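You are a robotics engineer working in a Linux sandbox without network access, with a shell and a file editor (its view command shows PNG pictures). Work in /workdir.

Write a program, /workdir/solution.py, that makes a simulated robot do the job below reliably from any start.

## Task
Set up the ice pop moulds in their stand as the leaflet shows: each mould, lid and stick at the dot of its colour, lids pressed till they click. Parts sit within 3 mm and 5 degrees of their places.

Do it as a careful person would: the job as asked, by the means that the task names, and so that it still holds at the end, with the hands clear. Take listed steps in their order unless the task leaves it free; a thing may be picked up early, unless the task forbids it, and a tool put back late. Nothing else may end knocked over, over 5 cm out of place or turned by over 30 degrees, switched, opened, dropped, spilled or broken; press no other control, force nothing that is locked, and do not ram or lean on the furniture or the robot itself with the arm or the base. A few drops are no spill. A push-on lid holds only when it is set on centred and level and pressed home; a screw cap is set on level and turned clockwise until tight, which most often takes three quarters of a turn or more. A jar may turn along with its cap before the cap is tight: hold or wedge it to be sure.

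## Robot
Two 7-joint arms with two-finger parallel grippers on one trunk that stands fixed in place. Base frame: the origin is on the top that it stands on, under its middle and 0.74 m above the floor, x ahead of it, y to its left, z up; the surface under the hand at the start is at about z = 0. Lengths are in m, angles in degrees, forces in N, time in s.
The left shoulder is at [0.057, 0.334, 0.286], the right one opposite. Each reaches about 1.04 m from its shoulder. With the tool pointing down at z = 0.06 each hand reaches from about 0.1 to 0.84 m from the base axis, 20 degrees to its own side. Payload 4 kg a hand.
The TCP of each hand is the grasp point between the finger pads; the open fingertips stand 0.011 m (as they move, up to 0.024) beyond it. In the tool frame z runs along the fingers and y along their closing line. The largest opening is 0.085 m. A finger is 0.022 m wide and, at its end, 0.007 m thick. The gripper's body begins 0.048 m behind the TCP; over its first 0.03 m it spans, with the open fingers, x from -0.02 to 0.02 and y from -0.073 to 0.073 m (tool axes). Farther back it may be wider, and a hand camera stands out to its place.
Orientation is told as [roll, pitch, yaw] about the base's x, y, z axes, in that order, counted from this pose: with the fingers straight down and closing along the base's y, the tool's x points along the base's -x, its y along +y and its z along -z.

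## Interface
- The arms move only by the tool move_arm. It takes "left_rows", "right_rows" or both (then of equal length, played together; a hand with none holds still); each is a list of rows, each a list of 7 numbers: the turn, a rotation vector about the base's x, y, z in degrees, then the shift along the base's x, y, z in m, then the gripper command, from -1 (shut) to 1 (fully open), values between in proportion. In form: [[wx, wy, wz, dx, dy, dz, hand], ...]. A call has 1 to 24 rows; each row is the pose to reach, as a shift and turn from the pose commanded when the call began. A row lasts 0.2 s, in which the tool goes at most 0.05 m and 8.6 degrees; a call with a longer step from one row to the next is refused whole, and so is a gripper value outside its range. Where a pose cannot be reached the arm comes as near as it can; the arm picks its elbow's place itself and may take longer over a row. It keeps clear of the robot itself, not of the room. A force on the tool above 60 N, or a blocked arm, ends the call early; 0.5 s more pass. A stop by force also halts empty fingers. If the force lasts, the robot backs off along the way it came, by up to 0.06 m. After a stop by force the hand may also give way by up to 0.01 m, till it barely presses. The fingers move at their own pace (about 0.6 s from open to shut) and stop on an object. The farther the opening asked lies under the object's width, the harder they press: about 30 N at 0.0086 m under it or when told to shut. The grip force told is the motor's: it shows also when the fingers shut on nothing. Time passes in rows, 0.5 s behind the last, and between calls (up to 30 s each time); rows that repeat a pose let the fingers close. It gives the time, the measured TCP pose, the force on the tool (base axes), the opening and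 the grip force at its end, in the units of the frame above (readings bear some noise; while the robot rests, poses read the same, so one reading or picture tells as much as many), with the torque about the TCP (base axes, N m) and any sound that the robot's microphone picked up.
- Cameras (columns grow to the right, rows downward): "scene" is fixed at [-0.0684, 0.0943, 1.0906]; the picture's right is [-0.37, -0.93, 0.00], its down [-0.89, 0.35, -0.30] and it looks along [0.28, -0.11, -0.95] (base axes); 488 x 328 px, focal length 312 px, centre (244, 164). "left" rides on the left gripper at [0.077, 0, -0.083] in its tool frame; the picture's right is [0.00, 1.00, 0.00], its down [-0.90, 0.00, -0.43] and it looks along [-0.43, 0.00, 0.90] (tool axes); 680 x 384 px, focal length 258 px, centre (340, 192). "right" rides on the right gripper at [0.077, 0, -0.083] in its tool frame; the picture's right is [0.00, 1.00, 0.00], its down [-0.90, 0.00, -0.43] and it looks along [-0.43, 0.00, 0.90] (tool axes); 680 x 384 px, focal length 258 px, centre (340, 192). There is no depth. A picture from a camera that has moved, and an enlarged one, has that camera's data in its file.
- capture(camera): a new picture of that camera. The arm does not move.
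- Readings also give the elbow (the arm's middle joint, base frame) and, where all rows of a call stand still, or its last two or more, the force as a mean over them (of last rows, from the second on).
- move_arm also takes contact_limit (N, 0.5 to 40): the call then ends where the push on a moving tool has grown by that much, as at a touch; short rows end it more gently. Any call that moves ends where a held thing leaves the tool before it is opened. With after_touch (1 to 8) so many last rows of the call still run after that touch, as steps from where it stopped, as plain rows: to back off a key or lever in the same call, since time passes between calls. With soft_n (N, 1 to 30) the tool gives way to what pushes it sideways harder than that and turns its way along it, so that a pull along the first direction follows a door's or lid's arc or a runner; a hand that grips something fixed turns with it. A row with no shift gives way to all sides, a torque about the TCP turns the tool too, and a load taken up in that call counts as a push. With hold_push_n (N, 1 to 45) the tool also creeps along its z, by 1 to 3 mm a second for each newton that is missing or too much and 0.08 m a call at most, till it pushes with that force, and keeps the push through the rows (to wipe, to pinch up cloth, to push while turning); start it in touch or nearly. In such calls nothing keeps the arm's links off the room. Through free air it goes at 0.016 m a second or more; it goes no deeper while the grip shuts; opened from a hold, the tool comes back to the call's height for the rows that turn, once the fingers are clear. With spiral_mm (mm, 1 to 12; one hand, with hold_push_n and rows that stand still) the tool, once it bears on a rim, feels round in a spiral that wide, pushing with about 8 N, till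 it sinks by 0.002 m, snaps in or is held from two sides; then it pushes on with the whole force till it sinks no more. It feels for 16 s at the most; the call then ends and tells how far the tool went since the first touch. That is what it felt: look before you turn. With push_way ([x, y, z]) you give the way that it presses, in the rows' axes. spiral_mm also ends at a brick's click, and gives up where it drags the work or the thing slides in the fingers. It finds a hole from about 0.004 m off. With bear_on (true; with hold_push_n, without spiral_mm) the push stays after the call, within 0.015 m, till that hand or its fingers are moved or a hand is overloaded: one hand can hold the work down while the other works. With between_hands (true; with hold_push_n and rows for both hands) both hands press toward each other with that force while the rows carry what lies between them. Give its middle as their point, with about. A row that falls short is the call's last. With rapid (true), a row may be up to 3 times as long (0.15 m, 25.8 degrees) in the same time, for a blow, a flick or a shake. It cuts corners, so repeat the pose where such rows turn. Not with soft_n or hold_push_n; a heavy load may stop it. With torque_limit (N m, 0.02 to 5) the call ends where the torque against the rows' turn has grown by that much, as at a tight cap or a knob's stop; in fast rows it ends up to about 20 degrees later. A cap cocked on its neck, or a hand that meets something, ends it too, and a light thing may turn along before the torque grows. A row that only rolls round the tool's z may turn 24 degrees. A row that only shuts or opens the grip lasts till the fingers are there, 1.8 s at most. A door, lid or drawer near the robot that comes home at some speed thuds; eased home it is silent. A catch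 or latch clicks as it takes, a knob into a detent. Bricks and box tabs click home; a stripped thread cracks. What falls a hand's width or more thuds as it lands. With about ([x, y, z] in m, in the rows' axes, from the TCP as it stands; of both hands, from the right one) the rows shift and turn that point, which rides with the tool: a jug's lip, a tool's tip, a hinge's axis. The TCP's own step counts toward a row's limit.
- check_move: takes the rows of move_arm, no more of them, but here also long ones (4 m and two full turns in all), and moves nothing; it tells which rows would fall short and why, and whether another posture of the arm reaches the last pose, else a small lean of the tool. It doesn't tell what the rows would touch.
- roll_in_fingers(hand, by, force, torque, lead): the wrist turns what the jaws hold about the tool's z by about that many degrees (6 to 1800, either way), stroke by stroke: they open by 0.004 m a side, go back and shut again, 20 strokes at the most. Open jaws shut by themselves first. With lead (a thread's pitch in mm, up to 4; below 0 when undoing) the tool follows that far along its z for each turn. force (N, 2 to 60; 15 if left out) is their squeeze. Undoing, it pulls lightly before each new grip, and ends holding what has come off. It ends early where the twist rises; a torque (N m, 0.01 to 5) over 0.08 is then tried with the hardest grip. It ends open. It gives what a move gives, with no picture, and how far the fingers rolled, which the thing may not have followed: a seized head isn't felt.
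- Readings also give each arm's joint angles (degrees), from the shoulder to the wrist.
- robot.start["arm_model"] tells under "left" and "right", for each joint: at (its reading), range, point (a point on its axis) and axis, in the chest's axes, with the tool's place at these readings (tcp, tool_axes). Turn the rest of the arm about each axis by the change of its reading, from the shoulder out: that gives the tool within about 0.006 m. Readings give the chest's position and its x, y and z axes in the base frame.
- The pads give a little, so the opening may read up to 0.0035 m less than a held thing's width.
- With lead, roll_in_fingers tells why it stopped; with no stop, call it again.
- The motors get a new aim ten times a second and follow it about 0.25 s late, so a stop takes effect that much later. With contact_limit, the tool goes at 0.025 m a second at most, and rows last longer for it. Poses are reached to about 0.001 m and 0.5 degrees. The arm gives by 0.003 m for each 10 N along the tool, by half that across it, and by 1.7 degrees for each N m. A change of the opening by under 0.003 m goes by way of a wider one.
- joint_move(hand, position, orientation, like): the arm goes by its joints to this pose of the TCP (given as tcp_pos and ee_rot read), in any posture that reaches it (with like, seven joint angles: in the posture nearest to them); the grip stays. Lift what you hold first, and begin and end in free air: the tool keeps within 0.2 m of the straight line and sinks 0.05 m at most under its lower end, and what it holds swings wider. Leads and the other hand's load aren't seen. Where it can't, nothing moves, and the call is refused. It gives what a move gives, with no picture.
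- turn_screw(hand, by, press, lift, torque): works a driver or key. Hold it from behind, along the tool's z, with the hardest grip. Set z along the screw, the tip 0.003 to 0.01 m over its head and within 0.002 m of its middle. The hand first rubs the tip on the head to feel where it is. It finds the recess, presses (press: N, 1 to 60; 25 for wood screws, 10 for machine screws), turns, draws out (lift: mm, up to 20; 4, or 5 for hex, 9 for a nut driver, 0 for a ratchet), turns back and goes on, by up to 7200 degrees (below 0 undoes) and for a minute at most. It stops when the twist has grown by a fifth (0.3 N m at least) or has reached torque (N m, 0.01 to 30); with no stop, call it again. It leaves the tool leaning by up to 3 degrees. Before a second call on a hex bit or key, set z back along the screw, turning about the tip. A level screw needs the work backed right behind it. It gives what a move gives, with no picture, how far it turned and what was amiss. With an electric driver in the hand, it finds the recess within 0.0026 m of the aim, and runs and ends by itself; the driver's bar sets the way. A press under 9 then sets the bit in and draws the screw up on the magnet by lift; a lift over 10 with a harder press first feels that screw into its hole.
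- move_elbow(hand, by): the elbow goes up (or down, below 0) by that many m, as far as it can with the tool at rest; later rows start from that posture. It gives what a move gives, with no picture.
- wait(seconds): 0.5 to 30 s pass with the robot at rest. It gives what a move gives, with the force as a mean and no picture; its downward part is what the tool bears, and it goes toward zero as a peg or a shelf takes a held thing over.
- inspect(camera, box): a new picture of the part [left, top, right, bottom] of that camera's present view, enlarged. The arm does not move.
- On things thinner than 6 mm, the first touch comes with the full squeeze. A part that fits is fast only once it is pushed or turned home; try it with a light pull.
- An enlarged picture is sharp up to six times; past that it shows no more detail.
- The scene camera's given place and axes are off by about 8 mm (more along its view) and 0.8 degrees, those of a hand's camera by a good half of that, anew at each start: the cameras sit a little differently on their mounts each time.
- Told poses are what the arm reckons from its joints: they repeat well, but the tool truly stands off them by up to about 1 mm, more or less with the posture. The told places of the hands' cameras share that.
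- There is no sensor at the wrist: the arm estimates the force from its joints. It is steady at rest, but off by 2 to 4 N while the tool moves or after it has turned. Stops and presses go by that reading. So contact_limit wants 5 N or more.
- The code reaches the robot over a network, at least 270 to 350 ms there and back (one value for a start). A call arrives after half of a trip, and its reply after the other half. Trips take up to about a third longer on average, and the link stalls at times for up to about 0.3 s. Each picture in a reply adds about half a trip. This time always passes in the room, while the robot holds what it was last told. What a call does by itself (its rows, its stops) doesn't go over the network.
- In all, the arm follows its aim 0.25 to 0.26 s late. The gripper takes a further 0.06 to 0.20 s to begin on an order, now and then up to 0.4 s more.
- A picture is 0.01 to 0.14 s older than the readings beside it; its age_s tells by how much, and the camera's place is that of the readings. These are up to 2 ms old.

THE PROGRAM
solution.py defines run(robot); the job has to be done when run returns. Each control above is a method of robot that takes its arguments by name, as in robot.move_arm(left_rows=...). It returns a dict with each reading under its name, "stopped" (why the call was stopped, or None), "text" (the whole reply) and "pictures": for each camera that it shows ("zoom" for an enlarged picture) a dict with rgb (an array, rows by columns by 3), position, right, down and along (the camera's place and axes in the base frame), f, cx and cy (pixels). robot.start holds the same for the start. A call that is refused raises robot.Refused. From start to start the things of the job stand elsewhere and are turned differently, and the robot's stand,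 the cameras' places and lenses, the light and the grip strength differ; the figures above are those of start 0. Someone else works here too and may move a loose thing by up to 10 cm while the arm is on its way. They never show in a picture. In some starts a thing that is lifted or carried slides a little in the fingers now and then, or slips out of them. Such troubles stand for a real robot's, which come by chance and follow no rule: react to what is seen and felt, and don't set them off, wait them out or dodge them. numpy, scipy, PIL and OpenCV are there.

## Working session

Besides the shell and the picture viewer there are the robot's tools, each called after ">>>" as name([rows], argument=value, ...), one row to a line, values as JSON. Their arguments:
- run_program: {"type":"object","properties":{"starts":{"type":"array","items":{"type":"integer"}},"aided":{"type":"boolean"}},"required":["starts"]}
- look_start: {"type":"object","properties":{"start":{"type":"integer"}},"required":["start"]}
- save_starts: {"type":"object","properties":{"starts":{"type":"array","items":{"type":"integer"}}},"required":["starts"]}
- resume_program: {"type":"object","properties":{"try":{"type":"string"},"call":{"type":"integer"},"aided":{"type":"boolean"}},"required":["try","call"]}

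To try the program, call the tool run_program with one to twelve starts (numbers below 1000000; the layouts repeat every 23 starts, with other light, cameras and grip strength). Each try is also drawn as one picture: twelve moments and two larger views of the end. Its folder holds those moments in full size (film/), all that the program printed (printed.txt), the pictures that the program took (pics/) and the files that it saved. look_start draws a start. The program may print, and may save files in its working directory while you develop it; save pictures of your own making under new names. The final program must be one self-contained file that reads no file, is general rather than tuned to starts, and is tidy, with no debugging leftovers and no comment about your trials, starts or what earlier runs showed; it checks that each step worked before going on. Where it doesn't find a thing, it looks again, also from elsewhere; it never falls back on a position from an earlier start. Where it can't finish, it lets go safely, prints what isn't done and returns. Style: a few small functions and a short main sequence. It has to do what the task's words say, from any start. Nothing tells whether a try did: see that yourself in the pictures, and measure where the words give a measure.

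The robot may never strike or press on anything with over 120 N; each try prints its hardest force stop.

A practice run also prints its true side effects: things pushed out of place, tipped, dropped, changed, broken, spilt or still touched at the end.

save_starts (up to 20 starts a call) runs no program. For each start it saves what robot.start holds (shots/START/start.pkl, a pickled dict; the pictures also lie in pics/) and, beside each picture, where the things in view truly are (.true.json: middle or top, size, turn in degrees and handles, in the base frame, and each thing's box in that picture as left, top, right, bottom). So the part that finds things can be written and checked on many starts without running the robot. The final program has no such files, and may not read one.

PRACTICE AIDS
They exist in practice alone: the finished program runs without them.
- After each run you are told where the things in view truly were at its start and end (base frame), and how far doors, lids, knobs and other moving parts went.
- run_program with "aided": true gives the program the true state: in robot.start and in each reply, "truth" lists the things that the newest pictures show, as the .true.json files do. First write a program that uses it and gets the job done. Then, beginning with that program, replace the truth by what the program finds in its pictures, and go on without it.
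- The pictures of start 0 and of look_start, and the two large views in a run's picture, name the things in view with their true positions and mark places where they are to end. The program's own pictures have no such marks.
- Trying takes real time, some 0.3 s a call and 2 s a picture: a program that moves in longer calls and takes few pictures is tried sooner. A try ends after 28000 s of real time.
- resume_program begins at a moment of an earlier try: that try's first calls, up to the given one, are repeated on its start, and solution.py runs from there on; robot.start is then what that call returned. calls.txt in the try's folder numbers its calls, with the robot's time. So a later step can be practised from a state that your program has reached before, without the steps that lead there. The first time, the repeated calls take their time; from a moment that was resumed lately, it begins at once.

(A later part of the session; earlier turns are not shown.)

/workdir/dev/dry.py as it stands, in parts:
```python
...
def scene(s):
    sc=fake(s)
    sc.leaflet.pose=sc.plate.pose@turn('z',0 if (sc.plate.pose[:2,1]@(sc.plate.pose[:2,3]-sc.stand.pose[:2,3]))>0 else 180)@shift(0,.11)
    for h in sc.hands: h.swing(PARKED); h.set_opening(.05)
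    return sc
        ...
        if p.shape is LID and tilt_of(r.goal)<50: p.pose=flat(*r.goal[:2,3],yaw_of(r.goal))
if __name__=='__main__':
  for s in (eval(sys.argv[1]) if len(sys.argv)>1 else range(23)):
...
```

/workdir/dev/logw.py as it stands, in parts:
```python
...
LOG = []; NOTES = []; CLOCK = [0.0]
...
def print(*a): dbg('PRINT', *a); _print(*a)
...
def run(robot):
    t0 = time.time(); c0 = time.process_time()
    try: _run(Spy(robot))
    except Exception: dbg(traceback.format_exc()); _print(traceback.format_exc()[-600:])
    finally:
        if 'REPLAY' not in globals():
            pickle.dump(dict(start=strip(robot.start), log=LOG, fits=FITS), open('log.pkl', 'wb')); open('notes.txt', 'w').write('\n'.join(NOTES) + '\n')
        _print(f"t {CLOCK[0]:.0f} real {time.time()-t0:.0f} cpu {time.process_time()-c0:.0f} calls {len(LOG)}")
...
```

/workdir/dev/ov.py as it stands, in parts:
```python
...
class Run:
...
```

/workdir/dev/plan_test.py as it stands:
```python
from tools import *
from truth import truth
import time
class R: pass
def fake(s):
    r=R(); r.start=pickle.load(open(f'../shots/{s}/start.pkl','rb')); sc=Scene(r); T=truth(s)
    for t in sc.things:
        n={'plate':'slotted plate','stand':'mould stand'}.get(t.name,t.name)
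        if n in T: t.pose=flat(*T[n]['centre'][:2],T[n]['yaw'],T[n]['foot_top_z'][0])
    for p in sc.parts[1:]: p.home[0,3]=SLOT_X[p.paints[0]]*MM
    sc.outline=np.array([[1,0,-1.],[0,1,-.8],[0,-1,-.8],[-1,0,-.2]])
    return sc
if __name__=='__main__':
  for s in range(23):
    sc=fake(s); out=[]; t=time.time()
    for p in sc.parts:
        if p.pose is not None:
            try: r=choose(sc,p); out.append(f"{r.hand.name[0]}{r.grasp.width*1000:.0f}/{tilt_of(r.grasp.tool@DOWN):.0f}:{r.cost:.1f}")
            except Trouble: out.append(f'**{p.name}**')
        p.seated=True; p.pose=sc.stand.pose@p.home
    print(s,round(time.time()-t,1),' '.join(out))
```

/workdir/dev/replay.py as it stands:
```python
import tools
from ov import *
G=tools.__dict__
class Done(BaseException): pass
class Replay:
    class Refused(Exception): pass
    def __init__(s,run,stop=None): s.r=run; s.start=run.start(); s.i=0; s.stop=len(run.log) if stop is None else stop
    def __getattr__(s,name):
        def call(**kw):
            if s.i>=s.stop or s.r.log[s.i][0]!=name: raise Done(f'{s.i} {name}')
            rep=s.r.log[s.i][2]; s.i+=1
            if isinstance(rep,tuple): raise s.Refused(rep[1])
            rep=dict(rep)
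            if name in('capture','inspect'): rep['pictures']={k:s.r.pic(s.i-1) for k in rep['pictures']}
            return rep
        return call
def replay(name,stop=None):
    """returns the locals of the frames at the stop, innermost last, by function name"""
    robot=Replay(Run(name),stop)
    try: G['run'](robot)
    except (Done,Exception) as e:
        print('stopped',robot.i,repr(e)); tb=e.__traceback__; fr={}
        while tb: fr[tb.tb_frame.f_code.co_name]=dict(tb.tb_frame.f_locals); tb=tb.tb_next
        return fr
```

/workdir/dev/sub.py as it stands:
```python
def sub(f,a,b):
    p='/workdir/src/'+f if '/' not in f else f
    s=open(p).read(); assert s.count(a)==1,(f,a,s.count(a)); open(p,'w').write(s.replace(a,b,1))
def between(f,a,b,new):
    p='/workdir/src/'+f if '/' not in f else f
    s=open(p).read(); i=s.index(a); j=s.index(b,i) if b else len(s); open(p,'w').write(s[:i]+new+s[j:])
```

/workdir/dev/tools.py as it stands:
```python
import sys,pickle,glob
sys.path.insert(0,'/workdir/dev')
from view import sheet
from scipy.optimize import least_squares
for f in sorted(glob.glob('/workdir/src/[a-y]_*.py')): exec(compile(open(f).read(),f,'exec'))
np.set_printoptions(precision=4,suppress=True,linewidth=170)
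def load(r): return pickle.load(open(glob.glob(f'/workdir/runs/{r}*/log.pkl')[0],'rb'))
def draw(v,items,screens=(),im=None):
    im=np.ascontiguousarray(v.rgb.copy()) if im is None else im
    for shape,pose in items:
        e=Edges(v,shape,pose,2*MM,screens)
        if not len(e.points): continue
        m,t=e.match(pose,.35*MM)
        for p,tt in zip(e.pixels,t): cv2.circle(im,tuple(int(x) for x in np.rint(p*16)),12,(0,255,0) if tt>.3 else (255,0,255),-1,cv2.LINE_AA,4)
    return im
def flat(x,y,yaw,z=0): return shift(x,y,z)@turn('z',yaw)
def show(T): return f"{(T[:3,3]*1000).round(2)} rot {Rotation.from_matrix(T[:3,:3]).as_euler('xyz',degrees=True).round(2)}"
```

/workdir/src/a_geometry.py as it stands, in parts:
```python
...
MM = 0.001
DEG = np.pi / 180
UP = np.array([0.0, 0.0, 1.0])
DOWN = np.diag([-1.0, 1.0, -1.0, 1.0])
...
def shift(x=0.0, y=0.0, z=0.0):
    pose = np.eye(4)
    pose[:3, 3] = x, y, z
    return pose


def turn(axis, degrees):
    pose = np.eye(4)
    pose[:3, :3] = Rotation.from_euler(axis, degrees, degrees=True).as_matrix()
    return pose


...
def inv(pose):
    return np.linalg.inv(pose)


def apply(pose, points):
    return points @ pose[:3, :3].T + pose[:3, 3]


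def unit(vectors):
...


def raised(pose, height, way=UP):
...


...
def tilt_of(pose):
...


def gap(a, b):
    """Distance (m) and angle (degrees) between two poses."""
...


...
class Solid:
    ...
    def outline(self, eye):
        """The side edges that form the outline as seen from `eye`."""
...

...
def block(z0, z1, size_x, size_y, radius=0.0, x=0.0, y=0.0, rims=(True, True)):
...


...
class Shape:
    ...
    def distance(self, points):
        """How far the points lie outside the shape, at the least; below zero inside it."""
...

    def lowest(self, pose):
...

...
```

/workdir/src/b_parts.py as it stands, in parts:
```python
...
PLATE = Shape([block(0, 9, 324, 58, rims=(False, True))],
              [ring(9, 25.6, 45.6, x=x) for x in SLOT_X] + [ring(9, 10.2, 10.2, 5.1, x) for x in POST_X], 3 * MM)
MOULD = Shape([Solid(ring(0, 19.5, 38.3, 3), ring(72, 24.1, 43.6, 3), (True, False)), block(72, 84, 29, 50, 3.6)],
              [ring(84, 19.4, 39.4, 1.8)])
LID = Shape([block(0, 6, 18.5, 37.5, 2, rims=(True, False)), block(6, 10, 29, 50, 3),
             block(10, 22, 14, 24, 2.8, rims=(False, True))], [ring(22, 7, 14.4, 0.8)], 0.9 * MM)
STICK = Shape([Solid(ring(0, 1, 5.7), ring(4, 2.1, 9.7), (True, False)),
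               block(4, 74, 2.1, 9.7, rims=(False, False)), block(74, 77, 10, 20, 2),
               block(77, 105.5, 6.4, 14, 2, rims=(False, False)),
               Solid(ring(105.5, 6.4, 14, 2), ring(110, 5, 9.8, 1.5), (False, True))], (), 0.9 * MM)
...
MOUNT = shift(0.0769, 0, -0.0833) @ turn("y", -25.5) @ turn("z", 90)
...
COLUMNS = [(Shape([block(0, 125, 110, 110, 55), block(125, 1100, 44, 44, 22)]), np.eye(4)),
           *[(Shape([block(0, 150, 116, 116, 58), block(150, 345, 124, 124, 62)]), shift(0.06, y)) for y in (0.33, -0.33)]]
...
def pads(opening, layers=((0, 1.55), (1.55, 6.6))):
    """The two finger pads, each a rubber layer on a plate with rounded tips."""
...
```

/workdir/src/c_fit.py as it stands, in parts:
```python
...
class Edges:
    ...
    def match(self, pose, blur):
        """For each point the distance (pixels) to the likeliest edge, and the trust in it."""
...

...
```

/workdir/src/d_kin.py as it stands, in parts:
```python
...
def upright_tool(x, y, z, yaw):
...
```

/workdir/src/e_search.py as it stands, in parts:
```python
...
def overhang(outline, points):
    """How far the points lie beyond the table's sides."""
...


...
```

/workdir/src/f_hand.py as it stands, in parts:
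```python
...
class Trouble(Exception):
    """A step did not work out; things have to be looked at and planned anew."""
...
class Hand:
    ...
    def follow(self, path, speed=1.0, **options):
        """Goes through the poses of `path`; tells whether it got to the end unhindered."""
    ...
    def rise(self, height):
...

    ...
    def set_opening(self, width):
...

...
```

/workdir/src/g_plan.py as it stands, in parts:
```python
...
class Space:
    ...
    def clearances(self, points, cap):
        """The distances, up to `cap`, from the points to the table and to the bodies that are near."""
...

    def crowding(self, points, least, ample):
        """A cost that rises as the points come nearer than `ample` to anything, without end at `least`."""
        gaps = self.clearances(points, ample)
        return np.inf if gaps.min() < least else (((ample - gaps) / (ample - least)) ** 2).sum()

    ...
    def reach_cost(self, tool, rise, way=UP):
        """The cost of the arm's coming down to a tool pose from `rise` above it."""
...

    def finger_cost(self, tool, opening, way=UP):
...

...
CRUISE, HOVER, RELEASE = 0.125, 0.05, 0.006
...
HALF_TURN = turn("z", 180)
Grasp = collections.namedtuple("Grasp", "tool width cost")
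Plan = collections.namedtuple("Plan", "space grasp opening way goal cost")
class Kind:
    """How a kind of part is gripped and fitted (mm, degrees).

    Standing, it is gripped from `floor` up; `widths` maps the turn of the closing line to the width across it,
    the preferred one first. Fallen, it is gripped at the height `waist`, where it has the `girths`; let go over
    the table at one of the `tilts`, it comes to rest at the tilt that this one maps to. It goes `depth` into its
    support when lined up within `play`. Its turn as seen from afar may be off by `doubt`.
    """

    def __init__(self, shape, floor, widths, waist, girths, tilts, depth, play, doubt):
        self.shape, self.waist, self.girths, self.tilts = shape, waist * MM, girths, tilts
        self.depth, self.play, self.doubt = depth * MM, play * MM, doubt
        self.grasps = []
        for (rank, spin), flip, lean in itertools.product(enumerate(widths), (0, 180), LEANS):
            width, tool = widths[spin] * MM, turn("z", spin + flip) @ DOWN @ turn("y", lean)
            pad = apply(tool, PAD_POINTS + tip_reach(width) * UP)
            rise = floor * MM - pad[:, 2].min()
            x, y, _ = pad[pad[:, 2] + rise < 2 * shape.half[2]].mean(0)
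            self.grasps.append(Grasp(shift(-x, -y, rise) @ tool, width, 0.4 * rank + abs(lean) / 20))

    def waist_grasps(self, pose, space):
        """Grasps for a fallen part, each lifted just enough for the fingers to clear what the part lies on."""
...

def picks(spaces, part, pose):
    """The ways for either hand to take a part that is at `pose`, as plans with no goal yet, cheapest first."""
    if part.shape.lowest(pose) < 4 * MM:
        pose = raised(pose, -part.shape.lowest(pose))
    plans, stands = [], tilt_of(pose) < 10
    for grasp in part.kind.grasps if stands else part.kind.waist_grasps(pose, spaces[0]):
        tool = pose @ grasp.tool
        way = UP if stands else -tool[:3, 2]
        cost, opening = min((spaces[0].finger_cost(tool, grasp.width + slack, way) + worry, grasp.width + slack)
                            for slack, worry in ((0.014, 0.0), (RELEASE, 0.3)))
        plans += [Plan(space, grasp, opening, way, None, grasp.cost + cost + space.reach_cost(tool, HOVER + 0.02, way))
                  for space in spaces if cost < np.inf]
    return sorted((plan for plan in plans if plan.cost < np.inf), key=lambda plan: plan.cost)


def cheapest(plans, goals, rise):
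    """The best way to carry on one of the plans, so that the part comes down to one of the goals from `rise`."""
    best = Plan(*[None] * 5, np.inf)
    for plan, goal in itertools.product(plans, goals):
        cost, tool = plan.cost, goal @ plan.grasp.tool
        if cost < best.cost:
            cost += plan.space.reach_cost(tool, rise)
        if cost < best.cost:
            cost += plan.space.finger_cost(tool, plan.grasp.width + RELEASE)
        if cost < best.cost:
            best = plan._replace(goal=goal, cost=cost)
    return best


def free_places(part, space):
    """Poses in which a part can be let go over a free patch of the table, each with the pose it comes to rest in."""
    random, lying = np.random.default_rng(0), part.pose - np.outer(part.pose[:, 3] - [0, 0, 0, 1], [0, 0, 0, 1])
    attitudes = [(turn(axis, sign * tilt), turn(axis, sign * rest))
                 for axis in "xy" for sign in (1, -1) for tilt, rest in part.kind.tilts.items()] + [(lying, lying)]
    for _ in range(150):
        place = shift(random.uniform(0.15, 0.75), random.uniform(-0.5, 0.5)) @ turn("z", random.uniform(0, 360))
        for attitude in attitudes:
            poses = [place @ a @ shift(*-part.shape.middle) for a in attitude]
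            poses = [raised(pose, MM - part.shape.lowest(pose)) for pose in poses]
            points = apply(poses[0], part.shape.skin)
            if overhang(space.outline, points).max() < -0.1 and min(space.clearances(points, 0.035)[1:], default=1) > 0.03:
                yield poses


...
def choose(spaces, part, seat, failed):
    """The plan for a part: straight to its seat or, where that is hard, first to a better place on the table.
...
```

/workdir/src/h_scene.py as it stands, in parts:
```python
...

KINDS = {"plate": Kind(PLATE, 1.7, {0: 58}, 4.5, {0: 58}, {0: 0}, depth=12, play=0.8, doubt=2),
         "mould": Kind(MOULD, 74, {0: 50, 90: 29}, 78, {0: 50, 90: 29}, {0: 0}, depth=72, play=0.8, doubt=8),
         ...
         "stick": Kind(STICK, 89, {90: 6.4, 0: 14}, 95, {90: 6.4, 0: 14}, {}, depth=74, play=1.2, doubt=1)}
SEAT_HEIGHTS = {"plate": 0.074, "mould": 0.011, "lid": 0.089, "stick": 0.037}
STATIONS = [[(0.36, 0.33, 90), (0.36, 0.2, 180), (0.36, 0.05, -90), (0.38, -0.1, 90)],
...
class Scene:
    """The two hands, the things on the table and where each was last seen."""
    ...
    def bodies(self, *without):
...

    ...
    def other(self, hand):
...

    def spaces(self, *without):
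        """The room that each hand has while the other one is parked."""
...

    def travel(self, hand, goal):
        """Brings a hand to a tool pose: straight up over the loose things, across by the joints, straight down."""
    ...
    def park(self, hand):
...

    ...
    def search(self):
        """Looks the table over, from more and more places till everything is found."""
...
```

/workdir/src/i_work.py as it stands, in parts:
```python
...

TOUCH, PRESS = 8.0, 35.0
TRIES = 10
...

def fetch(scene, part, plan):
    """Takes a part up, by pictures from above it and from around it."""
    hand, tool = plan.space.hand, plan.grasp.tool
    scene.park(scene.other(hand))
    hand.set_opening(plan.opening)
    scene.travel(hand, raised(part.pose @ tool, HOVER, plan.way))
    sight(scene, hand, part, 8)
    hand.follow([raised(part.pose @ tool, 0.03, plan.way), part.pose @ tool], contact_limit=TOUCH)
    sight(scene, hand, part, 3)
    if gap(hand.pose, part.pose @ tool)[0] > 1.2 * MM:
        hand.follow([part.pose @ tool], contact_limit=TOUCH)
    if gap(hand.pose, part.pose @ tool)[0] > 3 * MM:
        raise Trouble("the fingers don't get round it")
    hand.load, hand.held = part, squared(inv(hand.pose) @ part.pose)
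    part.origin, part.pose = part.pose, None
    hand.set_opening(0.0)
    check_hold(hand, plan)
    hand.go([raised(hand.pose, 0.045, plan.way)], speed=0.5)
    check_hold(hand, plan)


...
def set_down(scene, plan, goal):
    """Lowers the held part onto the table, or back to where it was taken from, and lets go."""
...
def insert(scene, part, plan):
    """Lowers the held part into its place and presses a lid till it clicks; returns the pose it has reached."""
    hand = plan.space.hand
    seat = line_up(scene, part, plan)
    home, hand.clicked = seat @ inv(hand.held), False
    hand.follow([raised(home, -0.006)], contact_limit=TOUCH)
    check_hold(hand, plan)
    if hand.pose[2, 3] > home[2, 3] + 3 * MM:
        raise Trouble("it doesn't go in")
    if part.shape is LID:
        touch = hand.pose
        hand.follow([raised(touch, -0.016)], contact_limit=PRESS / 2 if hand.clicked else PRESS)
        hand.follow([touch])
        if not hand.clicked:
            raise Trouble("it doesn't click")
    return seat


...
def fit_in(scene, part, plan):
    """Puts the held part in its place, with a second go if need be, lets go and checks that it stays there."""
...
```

View /workdir/dev/a.png

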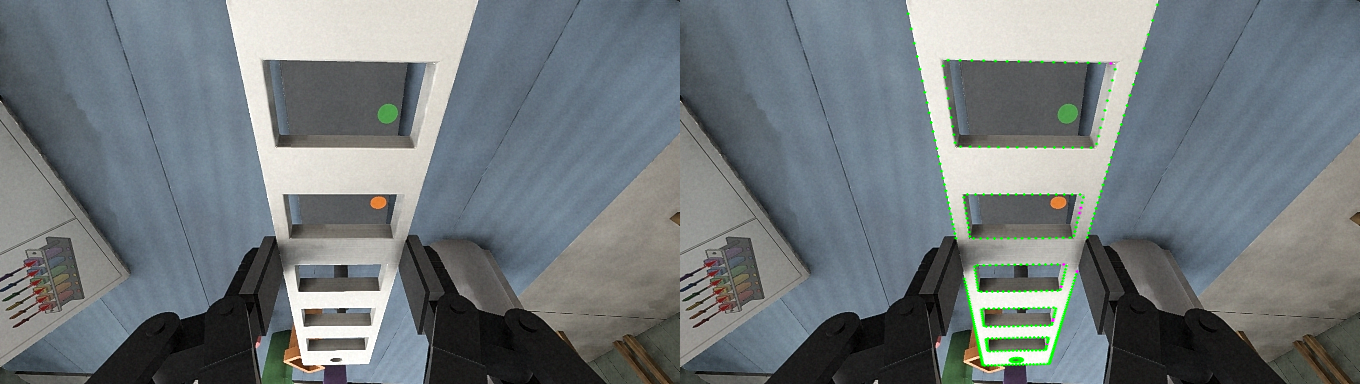

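```bash
cd /workdir/dev; cat > x5.py <<'E'
import glob,re,sys
for d in sorted(glob.glob('/workdir/runs/01[3-9]*')+glob.glob('/workdir/runs/0[2-9]*')):
    if len(sys.argv)>1 and sys.argv[1] not in d: continue
    try: L=open(d+'/notes.txt').read().split('\n')
    except Exception: continue
    cur='';last=None;out=[]
    for i,l in enumerate(L):
        if '====' in l: cur=' '.join(l.split()[4:11]); first=True
        if 'measure_load' in l:
            n=re.match(r'\[(\d+)',l)[1]
            F=[]
            for k in range(i-1,0,-1):
                m=re.match(rf'\[{n} .* fit (\w+) v1 ([\d.]+) d\[(.*?)\] r\[(.*?)\]',L[k])
                if not m: break
                F.append((float(m[2]),eval(m[3]),eval(m[4])))
            s,dd,rr=max(F)
            if len(F)>1 and s>F[-1][0]+.06 or s<.8 or max(abs(rr[0]),abs(rr[2]))>1.5: out.append(f'  {n} {cur} first {F[-1][0]} best {s} {dd} {rr} n{len(F)}')
    if out: print(d.split('/')[-1],len(out)); print('\n'.join(out[:7]))
E
python3 x5.py | cut -c1-170 | head -90
```

```text
013_start1 7
  172 purple mould right w29 o43 lean24 cost3.6 first 0.78 best 0.78 (-0.2, -0.5, 0.1) (-0.2, 0.2, 0.1) n10
  174 purple mould right w29 o43 lean24 cost3.6 first 0.72 best 0.72 (-0.1, 0.4, -0.1) (0.2, 0.1, 0.1) n10
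  185 purple mould right w29 o43 lean24 cost3.6 first 0.7 best 0.7 (0.5, 0.4, -0.1) (0.1, -0.3, -0.0) n10
  187 purple mould right w29 o43 lean24 cost3.6 first 0.72 best 0.72 (0.5, -0.0, 0.0) (0.0, -0.3, 0.0) n10
  189 purple mould right w29 o43 lean24 cost3.6 first 0.73 best 0.73 (0.5, -0.1, 0.0) (-0.0, -0.3, -0.0) n10
  208 red lid left w14 o28 lean24 cost1.9 first 0.89 best 0.89 (0.0, 3.4, -0.3) (8.1, -0.1, 0.1) n10
  272 green lid left w14 o28 lean0 cost0.7 first 0.9 best 0.91 (-0.0, 2.5, 0.1) (8.0, -0.0, -0.0) n3
013_start10 3
  111 yellow mould left w50 o64 lean0 cost0.8 first 0.44 best 0.9 (-0.1, -0.0, -6.1) (0.0, -0.1, -0.1) n2
  284 green lid right w14 o28 lean12 cost1.2 first 0.81 best 0.82 (-0.1, 2.9, 0.1) (7.9, 0.2, -0.1) n10
  286 green lid right w14 o28 lean12 cost1.2 first 0.82 best 0.83 (-0.1, 2.8, 0.3) (8.1, 0.2, -0.2) n10
013_start12 2
  270 green lid right w14 o28 lean0 cost0.9 first 0.8 best 0.81 (-0.1, -2.4, 0.0) (-8.0, 0.0, -0.1) n10
  429 purple stick right w6 o20 lean0 cost0.2 first 0.74 best 0.98 (-0.1, -0.7, -1.5) (0.9, 0.1, 0.3) n2
013_start15 6
  363 yellow stick left w14 o28 lean24 cost2.4 first 0.79 best 0.79 (-0.2, -0.2, -2.3) (-0.2, 0.5, 0.0) n10
  381 green stick left w6 o20 lean0 cost0.9 first 0.82 best 0.82 (0.1, 13.9, -1.2) (7.3, -0.1, 0.1) n10
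  383 green stick left w6 o20 lean0 cost0.9 first 0.76 best 0.79 (-0.1, -13.3, 1.4) (-7.8, 0.1, 0.2) n10
  420 purple stick left w6 o20 lean0 cost0.8 first 0.75 best 0.76 (0.2, 13.4, -2.5) (6.6, -0.2, 0.1) n10
  422 purple stick left w6 o20 lean0 cost0.8 first 0.61 best 0.95 (-0.3, -2.6, 4.4) (-5.3, 0.2, 0.1) n5
  424 purple stick left w6 o20 lean0 cost0.8 first 0.7 best 0.7 (-0.2, 13.3, -0.1) (7.5, 0.1, 0.2) n10
013_start4 3
  242 yellow lid right w24 o38 lean35 cost3.4 first 0.81 best 0.88 (4.5, 0.0, 1.8) (0.2, -12.4, 0.0) n10
  293 blue lid right w14 o28 lean12 cost0.9 first 0.81 best 0.82 (-0.1, 3.0, -0.2) (7.6, 0.4, -0.2) n10
  315 purple lid right w14 o28 lean12 cost1.0 first 0.87 best 0.88 (0.0, -2.6, 0.1) (-7.9, -0.0, -0.0) n10
013_start5 6
  305 green lid left w14 o28 lean0 cost1.4 first 0.87 best 0.87 (0.0, 2.5, 0.1) (8.0, 0.0, -0.0) n10
  307 green lid left w14 o28 lean0 cost1.4 first 0.87 best 0.87 (0.0, 2.3, 0.3) (8.0, -0.0, 0.0) n10
  311 green lid left w14 o28 lean0 cost1.4 first 0.86 best 0.86 (-0.0, 2.5, 0.2) (8.0, 0.0, -0.0) n10
  368 purple lid right w14 o28 lean12 cost1.2 first 0.74 best 0.74 (0.2, 2.6, 0.0) (7.8, -0.2, 0.2) n10
  425 yellow stick right w6 o20 lean0 cost0.1 first 0.87 best 0.87 (0.2, 12.7, 1.9) (7.2, -0.1, -0.3) n10
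  456 green stick right w6 o20 lean0 cost0.1 first 0.87 best 0.87 (-0.2, 12.5, 1.8) (7.3, 0.2, -0.3) n10
013_start7 6
  86 orange mould right w29 o43 lean0 cost3.3 first 0.89 best 0.9 (-1.0, -11.8, 0.5) (-8.3, 0.7, 0.0) n10
  88 orange mould right w29 o43 lean0 cost3.3 first 0.82 best 0.82 (-0.9, 11.3, 0.8) (8.0, 0.6, 0.2) n10
  282 blue lid right w24 o38 lean24 cost2.6 first 0.78 best 0.89 (1.9, -0.0, 0.6) (-0.0, -5.4, -0.0) n10
  305 purple lid right w24 o38 lean24 cost2.2 first 0.78 best 0.78 (2.4, -0.0, 0.1) (-0.0, -7.1, 0.0) n10
  307 purple lid right w24 o38 lean24 cost2.2 first 0.76 best 0.76 (3.0, -0.0, 0.1) (-0.0, -8.0, 0.0) n10
  309 purple lid right w24 o38 lean24 cost2.2 first 0.71 best 0.72 (3.0, -0.0, 0.1) (-0.0, -7.9, -0.0) n10
013_start9 1
  325 purple lid right w14 o28 lean0 cost1.1 first 0.84 best 0.84 (-0.0, 2.4, 0.2) (7.9, -0.0, 0.0) n10
016_start11 4
  198 purple mould right w29 o43 lean12 cost2.8 first 0.43 best 0.92 (0.0, -3.6, -6.2) (-1.9, -0.0, -0.0) n2
  292 green lid left w14 o28 lean0 cost0.8 first 0.42 best 0.94 (0.0, 1.7, -5.3) (3.3, 0.0, 0.0) n2
  322 blue lid right w24 o38 lean35 cost4.0 first 0.84 best 0.91 (-5.6, 0.1, 1.5) (0.0, 15.4, -0.0) n6
  324 blue lid right w24 o38 lean35 cost4.0 first 0.79 best 0.79 (2.6, 0.1, -0.1) (-0.0, -7.3, 0.0) n10
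016_start14 2
  351 purple lid left w14 o28 lean0 cost1.3 first 0.87 best 0.88 (-0.1, 2.3, 0.0) (7.8, 0.1, 0.1) n10
  353 purple lid left w14 o28 lean0 cost1.3 first 0.88 best 0.88 (-0.0, 2.2, 0.1) (7.9, 0.1, 0.1) n10
016_start16 4
  232 red lid right w24 o38 lean35 cost4.7 first 0.86 best 0.94 (-5.6, -0.1, 1.4) (-0.2, 15.1, 0.0) n6
  366 purple lid left w14 o28 lean0 cost0.9 first 0.88 best 0.89 (-0.0, -2.5, 0.1) (-8.2, -0.1, 0.1) n10
  368 purple lid left w14 o28 lean0 cost0.9 first 0.78 best 0.78 (-0.0, 0.1, -0.1) (0.0, -0.0, 0.0) n10
  374 purple lid left w14 o28 lean0 cost0.9 first 0.85 best 0.85 (-0.0, 2.6, 0.1) (8.0, -0.0, 0.0) n10
016_start3 1
  460 blue stick right w6 o20 lean0 cost0.2 first 0.89 best 0.89 (0.2, 12.7, -0.4) (7.0, -0.1, -0.3) n10
016_start5 3
  291 green lid left w14 o28 lean0 cost1.4 first 0.86 best 0.86 (-0.0, 2.4, 0.1) (8.0, 0.0, 0.0) n10
  315 blue lid right w24 o38 lean24 cost2.7 first 0.77 best 0.86 (2.5, -0.2, 0.1) (-0.4, -7.0, 0.1) n10
  343 purple lid right w14 o28 lean12 cost1.4 first 0.76 best 0.77 (0.1, 0.1, -0.1) (-0.1, -0.1, 0.1) n10
016_start8 4
  284 orange lid right w14 o28 lean0 cost0.7 first 0.39 best 0.93 (-0.0, -0.3, -4.0) (-0.1, -0.0, -0.0) n2
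  311 yellow lid left w24 o38 lean35 cost6.6 first 0.76 best 0.76 (-0.2, -0.1, -0.7) (-0.2, -0.6, -0.4) n10
  314 yellow lid left w24 o38 lean35 cost6.6 first 0.68 best 0.71 (-3.1, -0.1, 0.6) (-0.2, 8.0, -0.4) n10
  572 green lid right w24 o38 lean24 cost3.6 first 0.78 best 0.88 (-2.2, 0.0, 1.3) (0.2, 4.1, -0.1) n10
017_start18 7
  180 orange mould right w50 o64 lean110 cost21.0 first 0.79 best 0.79 (11.1, -0.3, 1.2) (-0.2, -8.1, -0.1) n10
  321 orange mould right w50 o64 lean50 cost7.7 first 0.37 best 1.0 (-4.0, -0.0, -4.5) (-0.0, 3.8, -0.1) n2
  657 yellow lid right w50 o64 lean150 cost26.1 first 0.5 best 0.83 (4.0, 0.0, 3.8) (0.1, -6.5, -0.0) n10
  690 yellow lid left w50 o64 lean90 cost8.3 first 0.85 best 0.91 (2.5, -0.0, 0.5) (0.0, -16.7, 0.1) n10
  724 yellow lid right w14 o28 lean0 cost1.7 first 0.16 best 0.98 (-0.0, 0.5, -6.7) (0.5, -0.0, -0.0) n2
  899 yellow stick right w6 o20 lean0 cost0.1 first 0.88 best 0.89 (0.1, 12.8, 1.8) (7.2, -0.0, 0.0) n10
  954 purple stick right w6 o20 lean0 cost0.1 first 0.64 best 0.93 (0.1, -0.0, -3.2) (0.3, -0.1, -0.0) n2
017_start19 2
  118 plate right w58 o72 lean0 cost2.4 at first 0.33 best 0.95 (-3.1, -0.1, -0.0) (-0.9, 5.0, -0.8) n2
  684 blue stick right w14 o28 lean120 cost11.4 first 0.66 best 0.78 (2.8, -0.7, 2.4) (-0.2, 0.6, 0.1) n10
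017_start20 1
  353 green lid right w14 o28 lean12 cost1.8 first 0.78 best 0.78 (0.2, 3.2, 0.0) (8.2, -0.1, 0.2) n10
017_start22 9
  487 orange lid left w29 o43 lean170 cost24.2 first 0.77 best 0.81 (-0.0, 0.7, 1.1) (9.9, -0.0, 0.1) n10
  521 orange lid right w29 o43 lean150 cost24.4 first 0.83 best 0.91 (0.2, -1.5, 1.3) (-12.5, -0.2, 0.2) n6
  665 orange lid right w29 o43 lean150 cost24.5 first 0.97 best 0.97 (0.0, -0.0, 0.7) (-2.5, -0.0, -0.2) n1
  736 orange lid right w29 o43 lean150 cost24.8 first 0.83 best 0.86 (0.1, -1.2, 1.5) (-11.2, -0.2, -0.0) n10
  806 green lid right w14 o28 lean24 cost1.9 first 0.33 best 0.86 (0.0, 7.0, -3.8) (13.9, 0.0, 0.1) n10
  810 green lid right w14 o28 lean24 cost1.9 first 0.89 best 0.89 (0.0, 3.5, 0.2) (8.0, 0.0, 0.1) n10
  840 blue lid left w14 o28 lean0 cost1.8 first 0.87 best 0.87 (-0.0, 2.4, -0.4) (6.7, -0.0, -0.0) n10
017_start7 7
  117 orange mould left w29 o43 lean0 cost3.3 first 0.85 best 0.86 (0.3, 10.0, 0.1) (7.4, -0.1, -0.2) n10
  1251 yellow lid right w24 o38 lean35 cost6.2 first 0.67 best 0.67 (-0.2, 0.3, -0.0) (0.4, 0.3, -0.1) n10
```

```bash
cd /workdir/dev; cat > fall.py <<'E'
# random fallen poses near each part's way to the stand; can it be recovered (kinematically)?
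from dry import *
import sys
RESTS={'mould':[turn('y',86.6),turn('y',86.6),turn('x',85.2)],'lid':[turn('y',0),turn('y',122),turn('y',180),turn('y',180)],'stick':[turn('y',87)]}
def case(s,k):
    rnd=np.random.default_rng(1000*s+k); sc=scene(s)
    # better leaflet: from a real run if there is one
    if s in LEAF: sc.leaflet.pose=LEAF[s]
    if sc.block.pose is None and s in BLK: sc.block.pose=BLK[s]
    sc.outline=np.array([[1,0,-1.],[0,1,-.8],[0,-1,-.72],[-1,0,-.2]])
    cand=[p for p in sc.parts[1:] if p.pose is not None]; p=cand[rnd.integers(len(cand))]
    for q in sc.parts[:sc.parts.index(p)]: q.seated=True; q.pose=sc.stand.pose@q.home
    a,b=p.pose[:2,3],(sc.stand.pose@p.home)[:2,3]; R=RESTS[p.name.split()[1]]; sp=sc.spaces(p)[0]
    while True:
        xy=a+(b-a)*rnd.uniform()+rnd.normal(size=2)*.05
        pose=shift(*xy)@turn('z',rnd.uniform(0,360))@R[rnd.integers(len(R))]@shift(*-p.shape.middle); pose=raised(pose,-p.shape.lowest(pose))
        pts=apply(pose,p.shape.skin)
        if min(sp.clearances(pts,.01)[1:],default=1)>0 and overhang(sc.outline,pts).max()<-.02: break
    p.pose=pose; return sc,p
import re
LEAF={};BLK={}
for f in sorted(glob.glob('/workdir/runs/01[3-9]*/notes.txt')):
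    s=int(f.split('start')[-1].split('/')[0])%23; t=open(f).read()
    for D,n in((LEAF,'leaflet'),(BLK,'block')):
        m=re.search(rf'locate {n} (\[.*?\]) r(\[.*?\])',t)
        if m: D[s]=flat(*np.array(eval(m[1])[:2])/1000,eval(m[2])[2])
if __name__=='__main__':
  n=bad=0;t0=time.time()
  for s in eval(sys.argv[1]):
    if s not in LEAF: continue
    for k in eval(sys.argv[2]):
        sc,p=case(s,k); at=apply(p.pose,p.shape.middle); n+=1; tilt=tilt_of(p.pose)
        try:
            r,direct=choose(sc.spaces(p),p,sc.stand.pose@p.home,[]); h=r.space.hand; W[0]=r.grasp.width
            h.set_opening(r.opening); sc.travel(h,raised(p.pose@r.grasp.tool,HOVER,r.way))
        except Trouble as e:
            bad+=1; near=sorted((float(t.shape.distance(apply(inv(t.pose)@p.pose,p.shape.skin)).min()),t.name) for t in sc.things if t.pose is not None and t is not p and not getattr(t,'seated',0))
            col=min(float(sh.distance(apply(inv(po)@p.pose,p.shape.skin)).min()) for sh,po in COLUMNS)
            print(s,k,p.name,(at*1000).round(),f'tilt{tilt:.0f}',e,[(round(d*1000),m) for d,m in near[:2]],f'col {col*1000:.0f}',flush=True)
  print('bad',bad,'of',n,round(time.time()-t0))
E
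(python3 fall.py "range(0,12)" "range(8)" > /tmp/f1.txt 2>&1 &  python3 fall.py "range(12,23)" "range(8)" > /tmp/f2.txt 2>&1; wait); cat /tmp/f1.txt /tmp/f2.txt | cut -c1-160
```

```text
2 0 green mould [285. 174.  23.] tilt85 no hand can get at it [(1, 'stand'), (34, 'blue mould')] col 171
2 3 green stick [ 562. -137.    4.] tilt87 no hand can get at it [(14, 'block'), (21, 'leaflet')] col 460
4 6 yellow mould [325. 143.  13.] tilt87 no hand can get at it [(6, 'blue mould'), (12, 'stand')] col 219
4 7 orange stick [ 403. -318.    4.] tilt87 no hand can get at it [(2, 'block'), (16, 'green stick')] col 229
5 0 red lid [ 127. -243.   11.] tilt0 no hand can get at it [(50, 'stand'), (191, 'green stick')] col 35
5 4 red mould [268. -28.  13.] tilt87 no hand can get at it [(1, 'stand'), (160, 'block')] col 186
5 6 green mould [274. 200.  23.] tilt85 no hand can get at it [(2, 'blue mould'), (67, 'stand')] col 161
7 1 purple stick [ 421. -285.    4.] tilt87 no hand can get at it [(4, 'leaflet'), (49, 'block')] col 275
10 0 yellow mould [178. 155.  13.] tilt87 no hand can get at it [(29, 'stand'), (29, 'blue mould')] col 114
11 6 purple stick [ 375. -306.    4.] tilt87 no hand can get at it [(12, 'block'), (73, 'stand')] col 242
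bad 10 of 88 316
12 5 orange mould [142. -70.  13.] tilt87 no hand can get at it [(4, 'stand'), (127, 'yellow lid')] col 57
15 3 red mould [ 437. -128.   23.] tilt85 no hand can get at it [(7, 'stand'), (167, 'green mould')] col 322
16 4 orange lid [ 378. -464.   11.] tilt180 no hand can get at it [(1, 'block'), (12, 'red stick')] col 257
16 6 red stick [ 300. -268.    4.] tilt87 no hand can get at it [(13, 'stand'), (70, 'block')] col 135
21 0 red stick [ 378. -437.    4.] tilt87 no hand can get at it [(1, 'block'), (16, 'green stick')] col 265
21 4 orange stick [ 383. -376.    4.] tilt87 no hand can get at it [(13, 'block'), (27, 'green stick')] col 254
21 7 yellow stick [ 326. -326.    4.] tilt87 no hand can get at it [(11, 'stand'), (31, 'block')] col 150
22 4 yellow mould [217. 337.  13.] tilt87 no hand can get at it [(6, 'green mould'), (41, 'stand')] col 60
22 5 yellow stick [151. 217.   4.] tilt87 no hand can get at it [(21, 'stand'), (315, 'block')] col 45
bad 9 of 72 233
```

```bash
cd /workdir/dev; cp -r ../src src_v3; sed -n '1,3p;138,143p' ../runs/017_start20/calls.txt | cut -c1-150; wc -l ../runs/017_start20/calls.txt; cat >> logw.py <<'E'
STATES = {}
def snapshot(sc):
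    return dict(things={t.name: (None if t.pose is None else t.pose.tolist(), getattr(t, 'seated', None), t.home.tolist() if hasattr(t, 'home') else None) for t in sc.things},
                hands=[(h.correction.tolist(), np.array(h.balance, float).tolist(), h.grip) for h in sc.hands], outline=sc.outline.tolist(), slots=[int(s) for s in sc.slots])
_spaces = Scene.spaces
def _sp(self, *w):
    if self.slots is not None and not any(h.load for h in self.hands): STATES[len(LOG)] = snapshot(self)
    return _spaces(self, *w)
Scene.spaces = _sp
E
sed -i 's/log=LOG, fits=FITS)/log=LOG, fits=FITS, states=STATES)/' logw.py
cat > snap.py <<'E'
# replays a run with the old sources and saves the state snapshots
import sys
from replay import *
REPLAY=1
G['REPLAY']=1
exec(open('logw.py').read(),G); exec(open('drop.py').read(),G)
name=sys.argv[1]; robot=Replay(Run(name),int(sys.argv[2]))
try: G['run'](robot)
except Done as e: print('done',e)
pickle.dump(G['STATES'],open(robot.r.dir+'/states.pkl','wb')); print(name,robot.i,sorted(G['STATES']))
E
(python3 snap.py 017_start20 282; python3 snap.py 017_start21 416;  python3 snap.py 017_start22 505) > /tmp/s1.txt 2>&1 & timeout 560 python3 snap.py 017_start7 722 > /tmp/s2.txt 2>&1; wait; cat /tmp/s1.txt /tmp/s2.txt | cut -c1-400
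```

```text
1 1.6 s move_arm
2 3.0 s move_arm
3 4.5 s move_arm
138 319.4 s joint_move
139 321.1 s joint_move
140 321.4 s inspect
141 326.2 s move_arm
142 329.9 s joint_move
143 333.7 s joint_move
511 ../runs/017_start20/calls.txt
orange mould: it is not between the fingers
orange mould: no hand can get at it
yellow mould: it is not between the fingers
orange mould: no hand can get at it
orange mould: no hand can get at it
t 615 real 66 cpu 65 calls 282
done 282 joint_move
017_start20 282 [34, 64, 86, 112, 126, 140, 164, 177, 203, 223, 246, 269, 281]
red mould: it is not between the fingers
red mould: no hand can get at it
orange mould: it is not between the fingers
orange mould: no hand can get at it
yellow mould: it is not between the fingers
green mould: it is not between the fingers
green mould: no hand can get at it
orange mould: no hand can get at it
orange mould: no hand can get at it
t 930 real 107 cpu 114 calls 416
done 416 joint_move
017_start21 416 [37, 65, 91, 106, 132, 142, 169, 184, 202, 218, 236, 249, 269, 297, 310, 330, 350, 367, 383, 403, 415]
plate: it is not between the fingers
plate: it is not between the fingers
green mould: it is not between the fingers
blue mould: it is not between the fingers
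orange lid: it is not between the fingers
t 1028 real 144 cpu 151 calls 505
done 505 joint_move
017_start22 505 [34, 63, 76, 101, 114, 145, 167, 187, 207, 232, 245, 264, 280, 301, 326, 339, 357, 369, 390, 410, 432, 460, 473, 490, 504]
red mould: it is not between the fingers
red mould: no hand can get at it
blue mould: it is not between the fingers
blue mould: there is no clear way for the right hand
blue mould: there is no clear way for the left hand
blue mould: there is no clear way for the right hand
blue mould: there is no clear way for the left hand
blue mould: there is no clear way for the left hand
blue mould: there is no clear way for the right hand
blue mould: there is no clear way for the right hand
blue mould: there is no clear way for the left hand
blue mould: there is no clear way for the left hand
purple mould: it is not between the fingers
purple mould: no hand can get at it
blue mould: there is no clear way for the left hand
blue mould: there is no clear way for the right hand
blue mould: there is no clear way for the left hand
blue mould: there is no clear way for the right hand
blue mould: there is no clear way for the left hand
blue mould: there is no clear way for the right hand
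blue mould: there is no clear way for the left hand
blue mould: there is no clear way for the right hand
blue mould: there is no clear way for the left hand
blue mould: there is no clear way for the right hand
purple mould: no hand can get at it
purple mould: no hand can get at it
orange lid: it is not between the fingers
t 1886 real 362 cpu 353 calls 722
done 722 joint_move
017_start7 722 [34, 62, 88, 101, 125, 145, 165, 192, 204, 214, 248, 267, 282, 301, 320, 335, 350, 369, 374, 402, 412, 430, 447, 468, 483, 517, 536, 551, 570, 585, 604, 619, 638, 641, 653, 679, 707, 720]
```

```bash
cd /workdir/dev; python3 - <<'E'
from sub import *
sub('g_plan.py','''    the preferred one first. Fallen, it is gripped at the height `waist`, where it has the `girths`; let go over
    the table at one of the `tilts`, it comes to rest at the tilt that this one maps to. It goes `depth` into its
    support when lined up within `play`. Its turn as seen from afar may be off by `doubt`.
''','''    the preferred one first. Fallen, it is gripped at the height `waist`, where it has the `girths`. Each of the
    `tilts` is an axis, an angle at which it can be let go over the table, and the angle it comes to rest at.
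    It goes `depth` into its support when lined up within `play`. Its turn as seen from afar may be off by `doubt`.
''')
sub('g_plan.py','''        self.depth, self.play, self.doubt = depth * MM, play * MM, doubt
        self.grasps = []
''','''        self.floor, self.depth, self.play, self.doubt = floor * MM, depth * MM, play * MM, doubt
        self.grasps = []
''')
sub('g_plan.py','rise = floor * MM - pad[:, 2].min()','rise = self.floor - pad[:, 2].min()')
between('g_plan.py','def picks(','def cheapest(','''def plans_for(spaces, pose, grasp, way, openings):
    """A grasp of a part that is at `pose` as a plan for each hand that can get there; they have no goal yet."""
    tool = pose @ grasp.tool
    cost, opening = min((spaces[0].finger_cost(tool, opening, way) + 0.3 * rank, opening)
                        for rank, opening in enumerate(openings))
    plans = [Plan(space, grasp, opening, way, None, grasp.cost + cost + space.reach_cost(tool, HOVER + 0.02, way))
             for space in spaces if cost < np.inf]
    return [plan for plan in plans if plan.cost < np.inf]


def picks(spaces, part, pose):
    """The ways for either hand to take a part that is at `pose`, cheapest first."""
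    if part.shape.lowest(pose) < 4 * MM:
        pose = raised(pose, -part.shape.lowest(pose))
    plans, tilt = [], tilt_of(pose)
    for grasp in part.kind.grasps * int(tilt < 30) + list(part.kind.waist_grasps(pose, spaces[0]) if tilt > 10 else []):
        way = -(pose @ grasp.tool)[:3, 2] if tilt > 10 else UP
        plans += plans_for(spaces, pose, grasp, way, [grasp.width + 0.014, grasp.width + RELEASE])
    return sorted(plans, key=lambda plan: plan.cost)


def presses(spaces, part):
    """The ways for either hand to set its shut fingers on top of a part, cheapest first."""
    skin, tips, plans = apply(part.pose, part.shape.skin), pads(0.0).points, []
    for share, yaw, lean in itertools.product((0.3, 0.7), range(0, 360, 30), (0, 20, -20, 40, -40)):
        spot = apply(part.pose, 2 * share * part.shape.middle)
        spot[2] = skin[np.linalg.norm(skin[:, :2] - spot[:2], axis=1) < 0.012, 2].max()
        tool = upright_tool(0, 0, 0, yaw) @ turn("y", lean)
        points = apply(tool, tips)
        tool = shift(*spot - points[points[:, 2] < points[:, 2].min() + 0.1 * MM].mean(0)) @ tool
        plans += plans_for(spaces, part.pose, Grasp(inv(part.pose) @ tool, 0.0, 4 + abs(lean) / 40), -tool[:3, 2], [0.0])
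    return sorted(plans, key=lambda plan: plan.cost)


''')
between('g_plan.py','def free_places(',None,'''def relays(plans, part, space):
    """Plans to let a part go over a free patch of the table, each with the pose that it comes to rest in."""
    random, lying = np.random.default_rng(0), shift(*-part.pose[:3, 3]) @ part.pose
    attitudes = [(turn(axis, sign * tilt), turn(axis, sign * rest))
                 for axis, tilt, rest in part.kind.tilts for sign in (1, -1)[:1 + (tilt > 0)]] + [(lying, lying)]
    for _ in range(150):
        place = shift(random.uniform(0.15, 0.75), random.uniform(-0.5, 0.5)) @ turn("z", random.uniform(0, 360))
        for attitude in attitudes:
            poses = [place @ a @ shift(*-part.shape.middle) for a in attitude]
            release, rest = (raised(pose, MM - part.shape.lowest(pose)) for pose in poses)
            points = apply(release, part.shape.skin)
            if overhang(space.outline, points).max() < -0.1 and space.elbow_room(points, 0.035) > 0.03:
                yield cheapest(plans, [release], HOVER), rest


def drags(plans, part, space):
    """Plans to draw a part out along the table, each with the pose that it ends in."""
    skin = apply(part.pose, part.shape.skin)
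    for heading, length in itertools.product(range(0, 360, 30), (0.04, 0.09)):
        step = length * turn("z", heading)[:3, 0]
        path = np.vstack([skin + share * step for share in np.linspace(0.2, 1, 5)])
        if skin[:, 2].min() < 0.012 and overhang(space.outline, path).max() < -0.05 and space.elbow_room(path, MM) > -MM:
            halfway, end = (shift(*share * step) @ part.pose for share in (0.5, 1))
            clear = [plan for plan in plans[:40] if space.finger_cost(halfway @ plan.grasp.tool, 0.0) < np.inf]
            yield cheapest(clear, [end], HOVER), end


def hindrance(part, grasp):
    """A cost for fitting a part with fingers that reach down to its support, or with a camera that it blinds."""
    if pads(grasp.width).lowest(grasp.tool) < min(part.kind.floor, part.kind.depth) - 0.5 * MM:
        return np.inf
    sight = unit((grasp.tool @ MOUNT)[:3, 3] - 2 * part.shape.middle)
    return 8 * max(0.0, 1 - np.arccos(sight[2]) / (22 * DEG))


def seating(plans, part, seat):
    """The best of the plans, carried on to the part's seat."""
    plans = [plan._replace(cost=plan.cost + hindrance(part, plan.grasp)) for plan in plans]
    return cheapest(plans, [seat, seat @ HALF_TURN], part.kind.depth + 0.035)


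def prospect(spaces, part, pose, seat):
    """About what it costs to bring a part from `pose` to its seat, at once or by way of turning it on the table."""
    plans = picks(spaces, part, pose)
    turned = [12 + plan.cost + max(0, tilt_of(plan.grasp.tool @ DOWN) - 35) / 8 for plan in plans]
    return min([seating(plans, part, seat).cost, *turned])


def distrusted(plans, failed):
    """The plans, made dearer for a hand that has failed, the more so in a like grasp."""
    def surcharge(plan):
        alike = [gap(plan.grasp.tool, old.grasp.tool)[1] < 30 for old in failed if old.space.hand is plan.space.hand]
        return 0.5 * len(alike) + 1.5 * sum(alike)

    return [plan._replace(cost=plan.cost + surcharge(plan)) for plan in plans]


def choose(spaces, part, seat, failed):
    """The plan for a part: straight to its seat or, where that is hard, first to a better place on the table.

    Also tells which of the two it is.
    """
    plans = [plan._replace(cost=plan.cost + 0.3 * (plan.space.hand.pose[2, 3] > 0.5))
             for plan in distrusted(picks(spaces, part, part.pose), failed)]
    best = direct = seating(distrusted(plans, failed), part, seat)
    for bar, moves in ((7, lambda: relays(plans, part, spaces[0])),
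                       (15 if failed else 30, lambda: drags(distrusted(presses(spaces, part), failed), part, spaces[0]))):
        ranked = sorted(moves() if best.cost > bar else [], key=lambda entry: entry[0].cost + tilt_of(entry[1]) / 15)
        for move, rest in ranked[:16]:
            if move.cost + 4 < best.cost:
                move = move._replace(cost=move.cost + 2 + prospect(spaces, part, rest, seat))
                best = min(best, move, key=lambda plan: plan.cost)
    if best.cost == np.inf:
        raise Trouble("no hand can get at it")
    return best, best is direct
''')
sub('g_plan.py','''    def crowding(self''','''    def elbow_room(self, points, cap):
        """The least distance, up to `cap`, from the points to the bodies."""
        return min(self.clearances(points, cap)[1:], default=cap)

    def crowding(self''')
import re
s=open('/workdir/src/g_plan.py').read().replace('elbow_room','leeway'); open('/workdir/src/g_plan.py','w').write(s)
between('h_scene.py','KINDS = {','SEAT_HEIGHTS','''KINDS = {"plate": Kind(PLATE, 1.7, {0: 58}, 4.5, {0: 58}, [("y", 0, 0)], depth=12, play=0.8, doubt=2),
         "mould": Kind(MOULD, 74, {0: 50, 90: 29}, 78, {0: 50, 90: 29}, [("y", 0, 0)], depth=72, play=0.8, doubt=8),
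         "lid": Kind(LID, 11.2, {90: 14, 0: 24}, 8, {0: 50, 90: 29},
                     [("y", 0, 0), ("x", 38, 0), ("y", 38, 0), ("y", 122, 122)], depth=6, play=0.6, doubt=10),
         "stick": Kind(STICK, 89, {90: 6.4, 0: 14}, 95, {90: 6.4, 0: 14}, [], depth=74, play=1.2, doubt=1)}
''')
between('i_work.py','def fetch(','    hand.follow([raised(part.pose @ tool, 0.03','''def approach(scene, part, plan):
    """Brings the hand to above a part, and measures the part from there."""
    hand = plan.space.hand
    scene.park(scene.other(hand))
    hand.set_opening(plan.opening)
    scene.travel(hand, raised(part.pose @ plan.grasp.tool, HOVER, plan.way))
    sight(scene, hand, part, 8)


def drag(scene, part, plan):
    """Sets the shut fingers on a part and draws it along the table."""
    hand, step = plan.space.hand, plan.goal @ inv(part.pose)
    approach(scene, part, plan)
    touch = part.pose @ plan.grasp.tool
    hand.follow([raised(touch, 0.03, plan.way), raised(touch, 0.005), raised(touch, -0.006)], contact_limit=TOUCH)
    if gap(hand.pose, touch)[0] > 5 * MM:
        raise Trouble("the fingers don't come to bear on it")
    hand.follow([step @ hand.pose], speed=0.1, hold_push_n=DRAG, push_way=[0, 0, -1])
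    hand.rise(HOVER)


def fetch(scene, part, plan):
    """Takes a part up, by pictures from above it and from around it."""
    hand, tool = plan.space.hand, plan.grasp.tool
    approach(scene, part, plan)
''')
sub('i_work.py','TOUCH, PRESS = 8.0, 35.0','DRAG, TOUCH, PRESS = 5.0, 8.0, 35.0')
sub('i_work.py','''            fetch(scene, part, plan)
            if direct:
                fit_in(scene, part, plan)
                return
            set_down(scene, plan, plan.goal)
''','''            if plan.grasp.width == 0:
                drag(scene, part, plan)
            else:
                fetch(scene, part, plan)
                if direct:
                    return fit_in(scene, part, plan)
                set_down(scene, plan, plan.goal)
''')
sub('i_work.py','if hand.pose[2, 3] > home[2, 3] + 3 * MM:','if hand.pose[2, 3] > home[2, 3] + 3 * MM and not hand.clicked:')
E
sed -i "s/            h.set_opening(r.opening); sc.travel(h,raised(p.pose@r.grasp.tool,HOVER,r.way))/            h.set_opening(r.opening); sc.travel(h,raised(p.pose@r.grasp.tool,HOVER,r.way))\n            if r.grasp.width==0: print('   drag',s,k,p.name,round(r.cost,1),(at*1000).round(),((r.goal-p.pose)[:2,3]*1000).round(),round(tilt_of(p.pose@r.grasp.tool@DOWN)))/" fall.py
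(python3 fall.py "range(0,12)" "range(8)" > /tmp/f1.txt 2>&1 &  python3 fall.py "range(12,23)" "range(8)" > /tmp/f2.txt 2>&1; wait); cat /tmp/f1.txt /tmp/f2.txt | cut -c1-160
```

```text
   drag 2 0 green mould 24.5 [285. 174.  23.] [-35.  20.] 20
   drag 2 3 green stick 32.7 [ 562. -137.    4.] [ 45. -78.] 40
   drag 4 6 yellow mould 24.4 [325. 143.  13.] [90.  0.] 0
   drag 4 7 orange stick 24.3 [ 403. -318.    4.] [-45.  78.] 20
   drag 5 0 red lid 10.9 [ 127. -243.   11.] [ 78. -45.] 20
   drag 5 4 red mould 21.8 [268. -28.  13.] [90.  0.] 0
   drag 5 6 green mould 22.8 [274. 200.  23.] [ 45. -78.] 20
   drag 7 1 purple stick 12.7 [ 421. -285.    4.] [-45.  78.] 0
   drag 10 0 yellow mould 28.0 [178. 155.  13.] [ 0. 40.] 20
   drag 11 6 purple stick 14.4 [ 375. -306.    4.] [ 0. 90.] 0
bad 0 of 88 445
   drag 12 5 orange mould 29.4 [142. -70.  13.] [-20. -35.] 0
   drag 15 3 red mould 20.5 [ 437. -128.   23.] [-78.  45.] 0
   drag 16 4 orange lid 35.6 [ 378. -464.   11.] [-45. -78.] 0
   drag 16 6 red stick 27.2 [ 300. -268.    4.] [90.  0.] 0
   drag 21 0 red stick 25.2 [ 378. -437.    4.] [-78. -45.] 20
   drag 21 4 orange stick 14.8 [ 383. -376.    4.] [-35. -20.] 20
   drag 21 7 yellow stick 27.9 [ 326. -326.    4.] [-35. -20.] 20
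   drag 22 4 yellow mould 24.5 [217. 337.  13.] [90.  0.] 0
   drag 22 5 yellow stick 19.1 [151. 217.   4.] [-40.   0.] 20
bad 0 of 72 329
```

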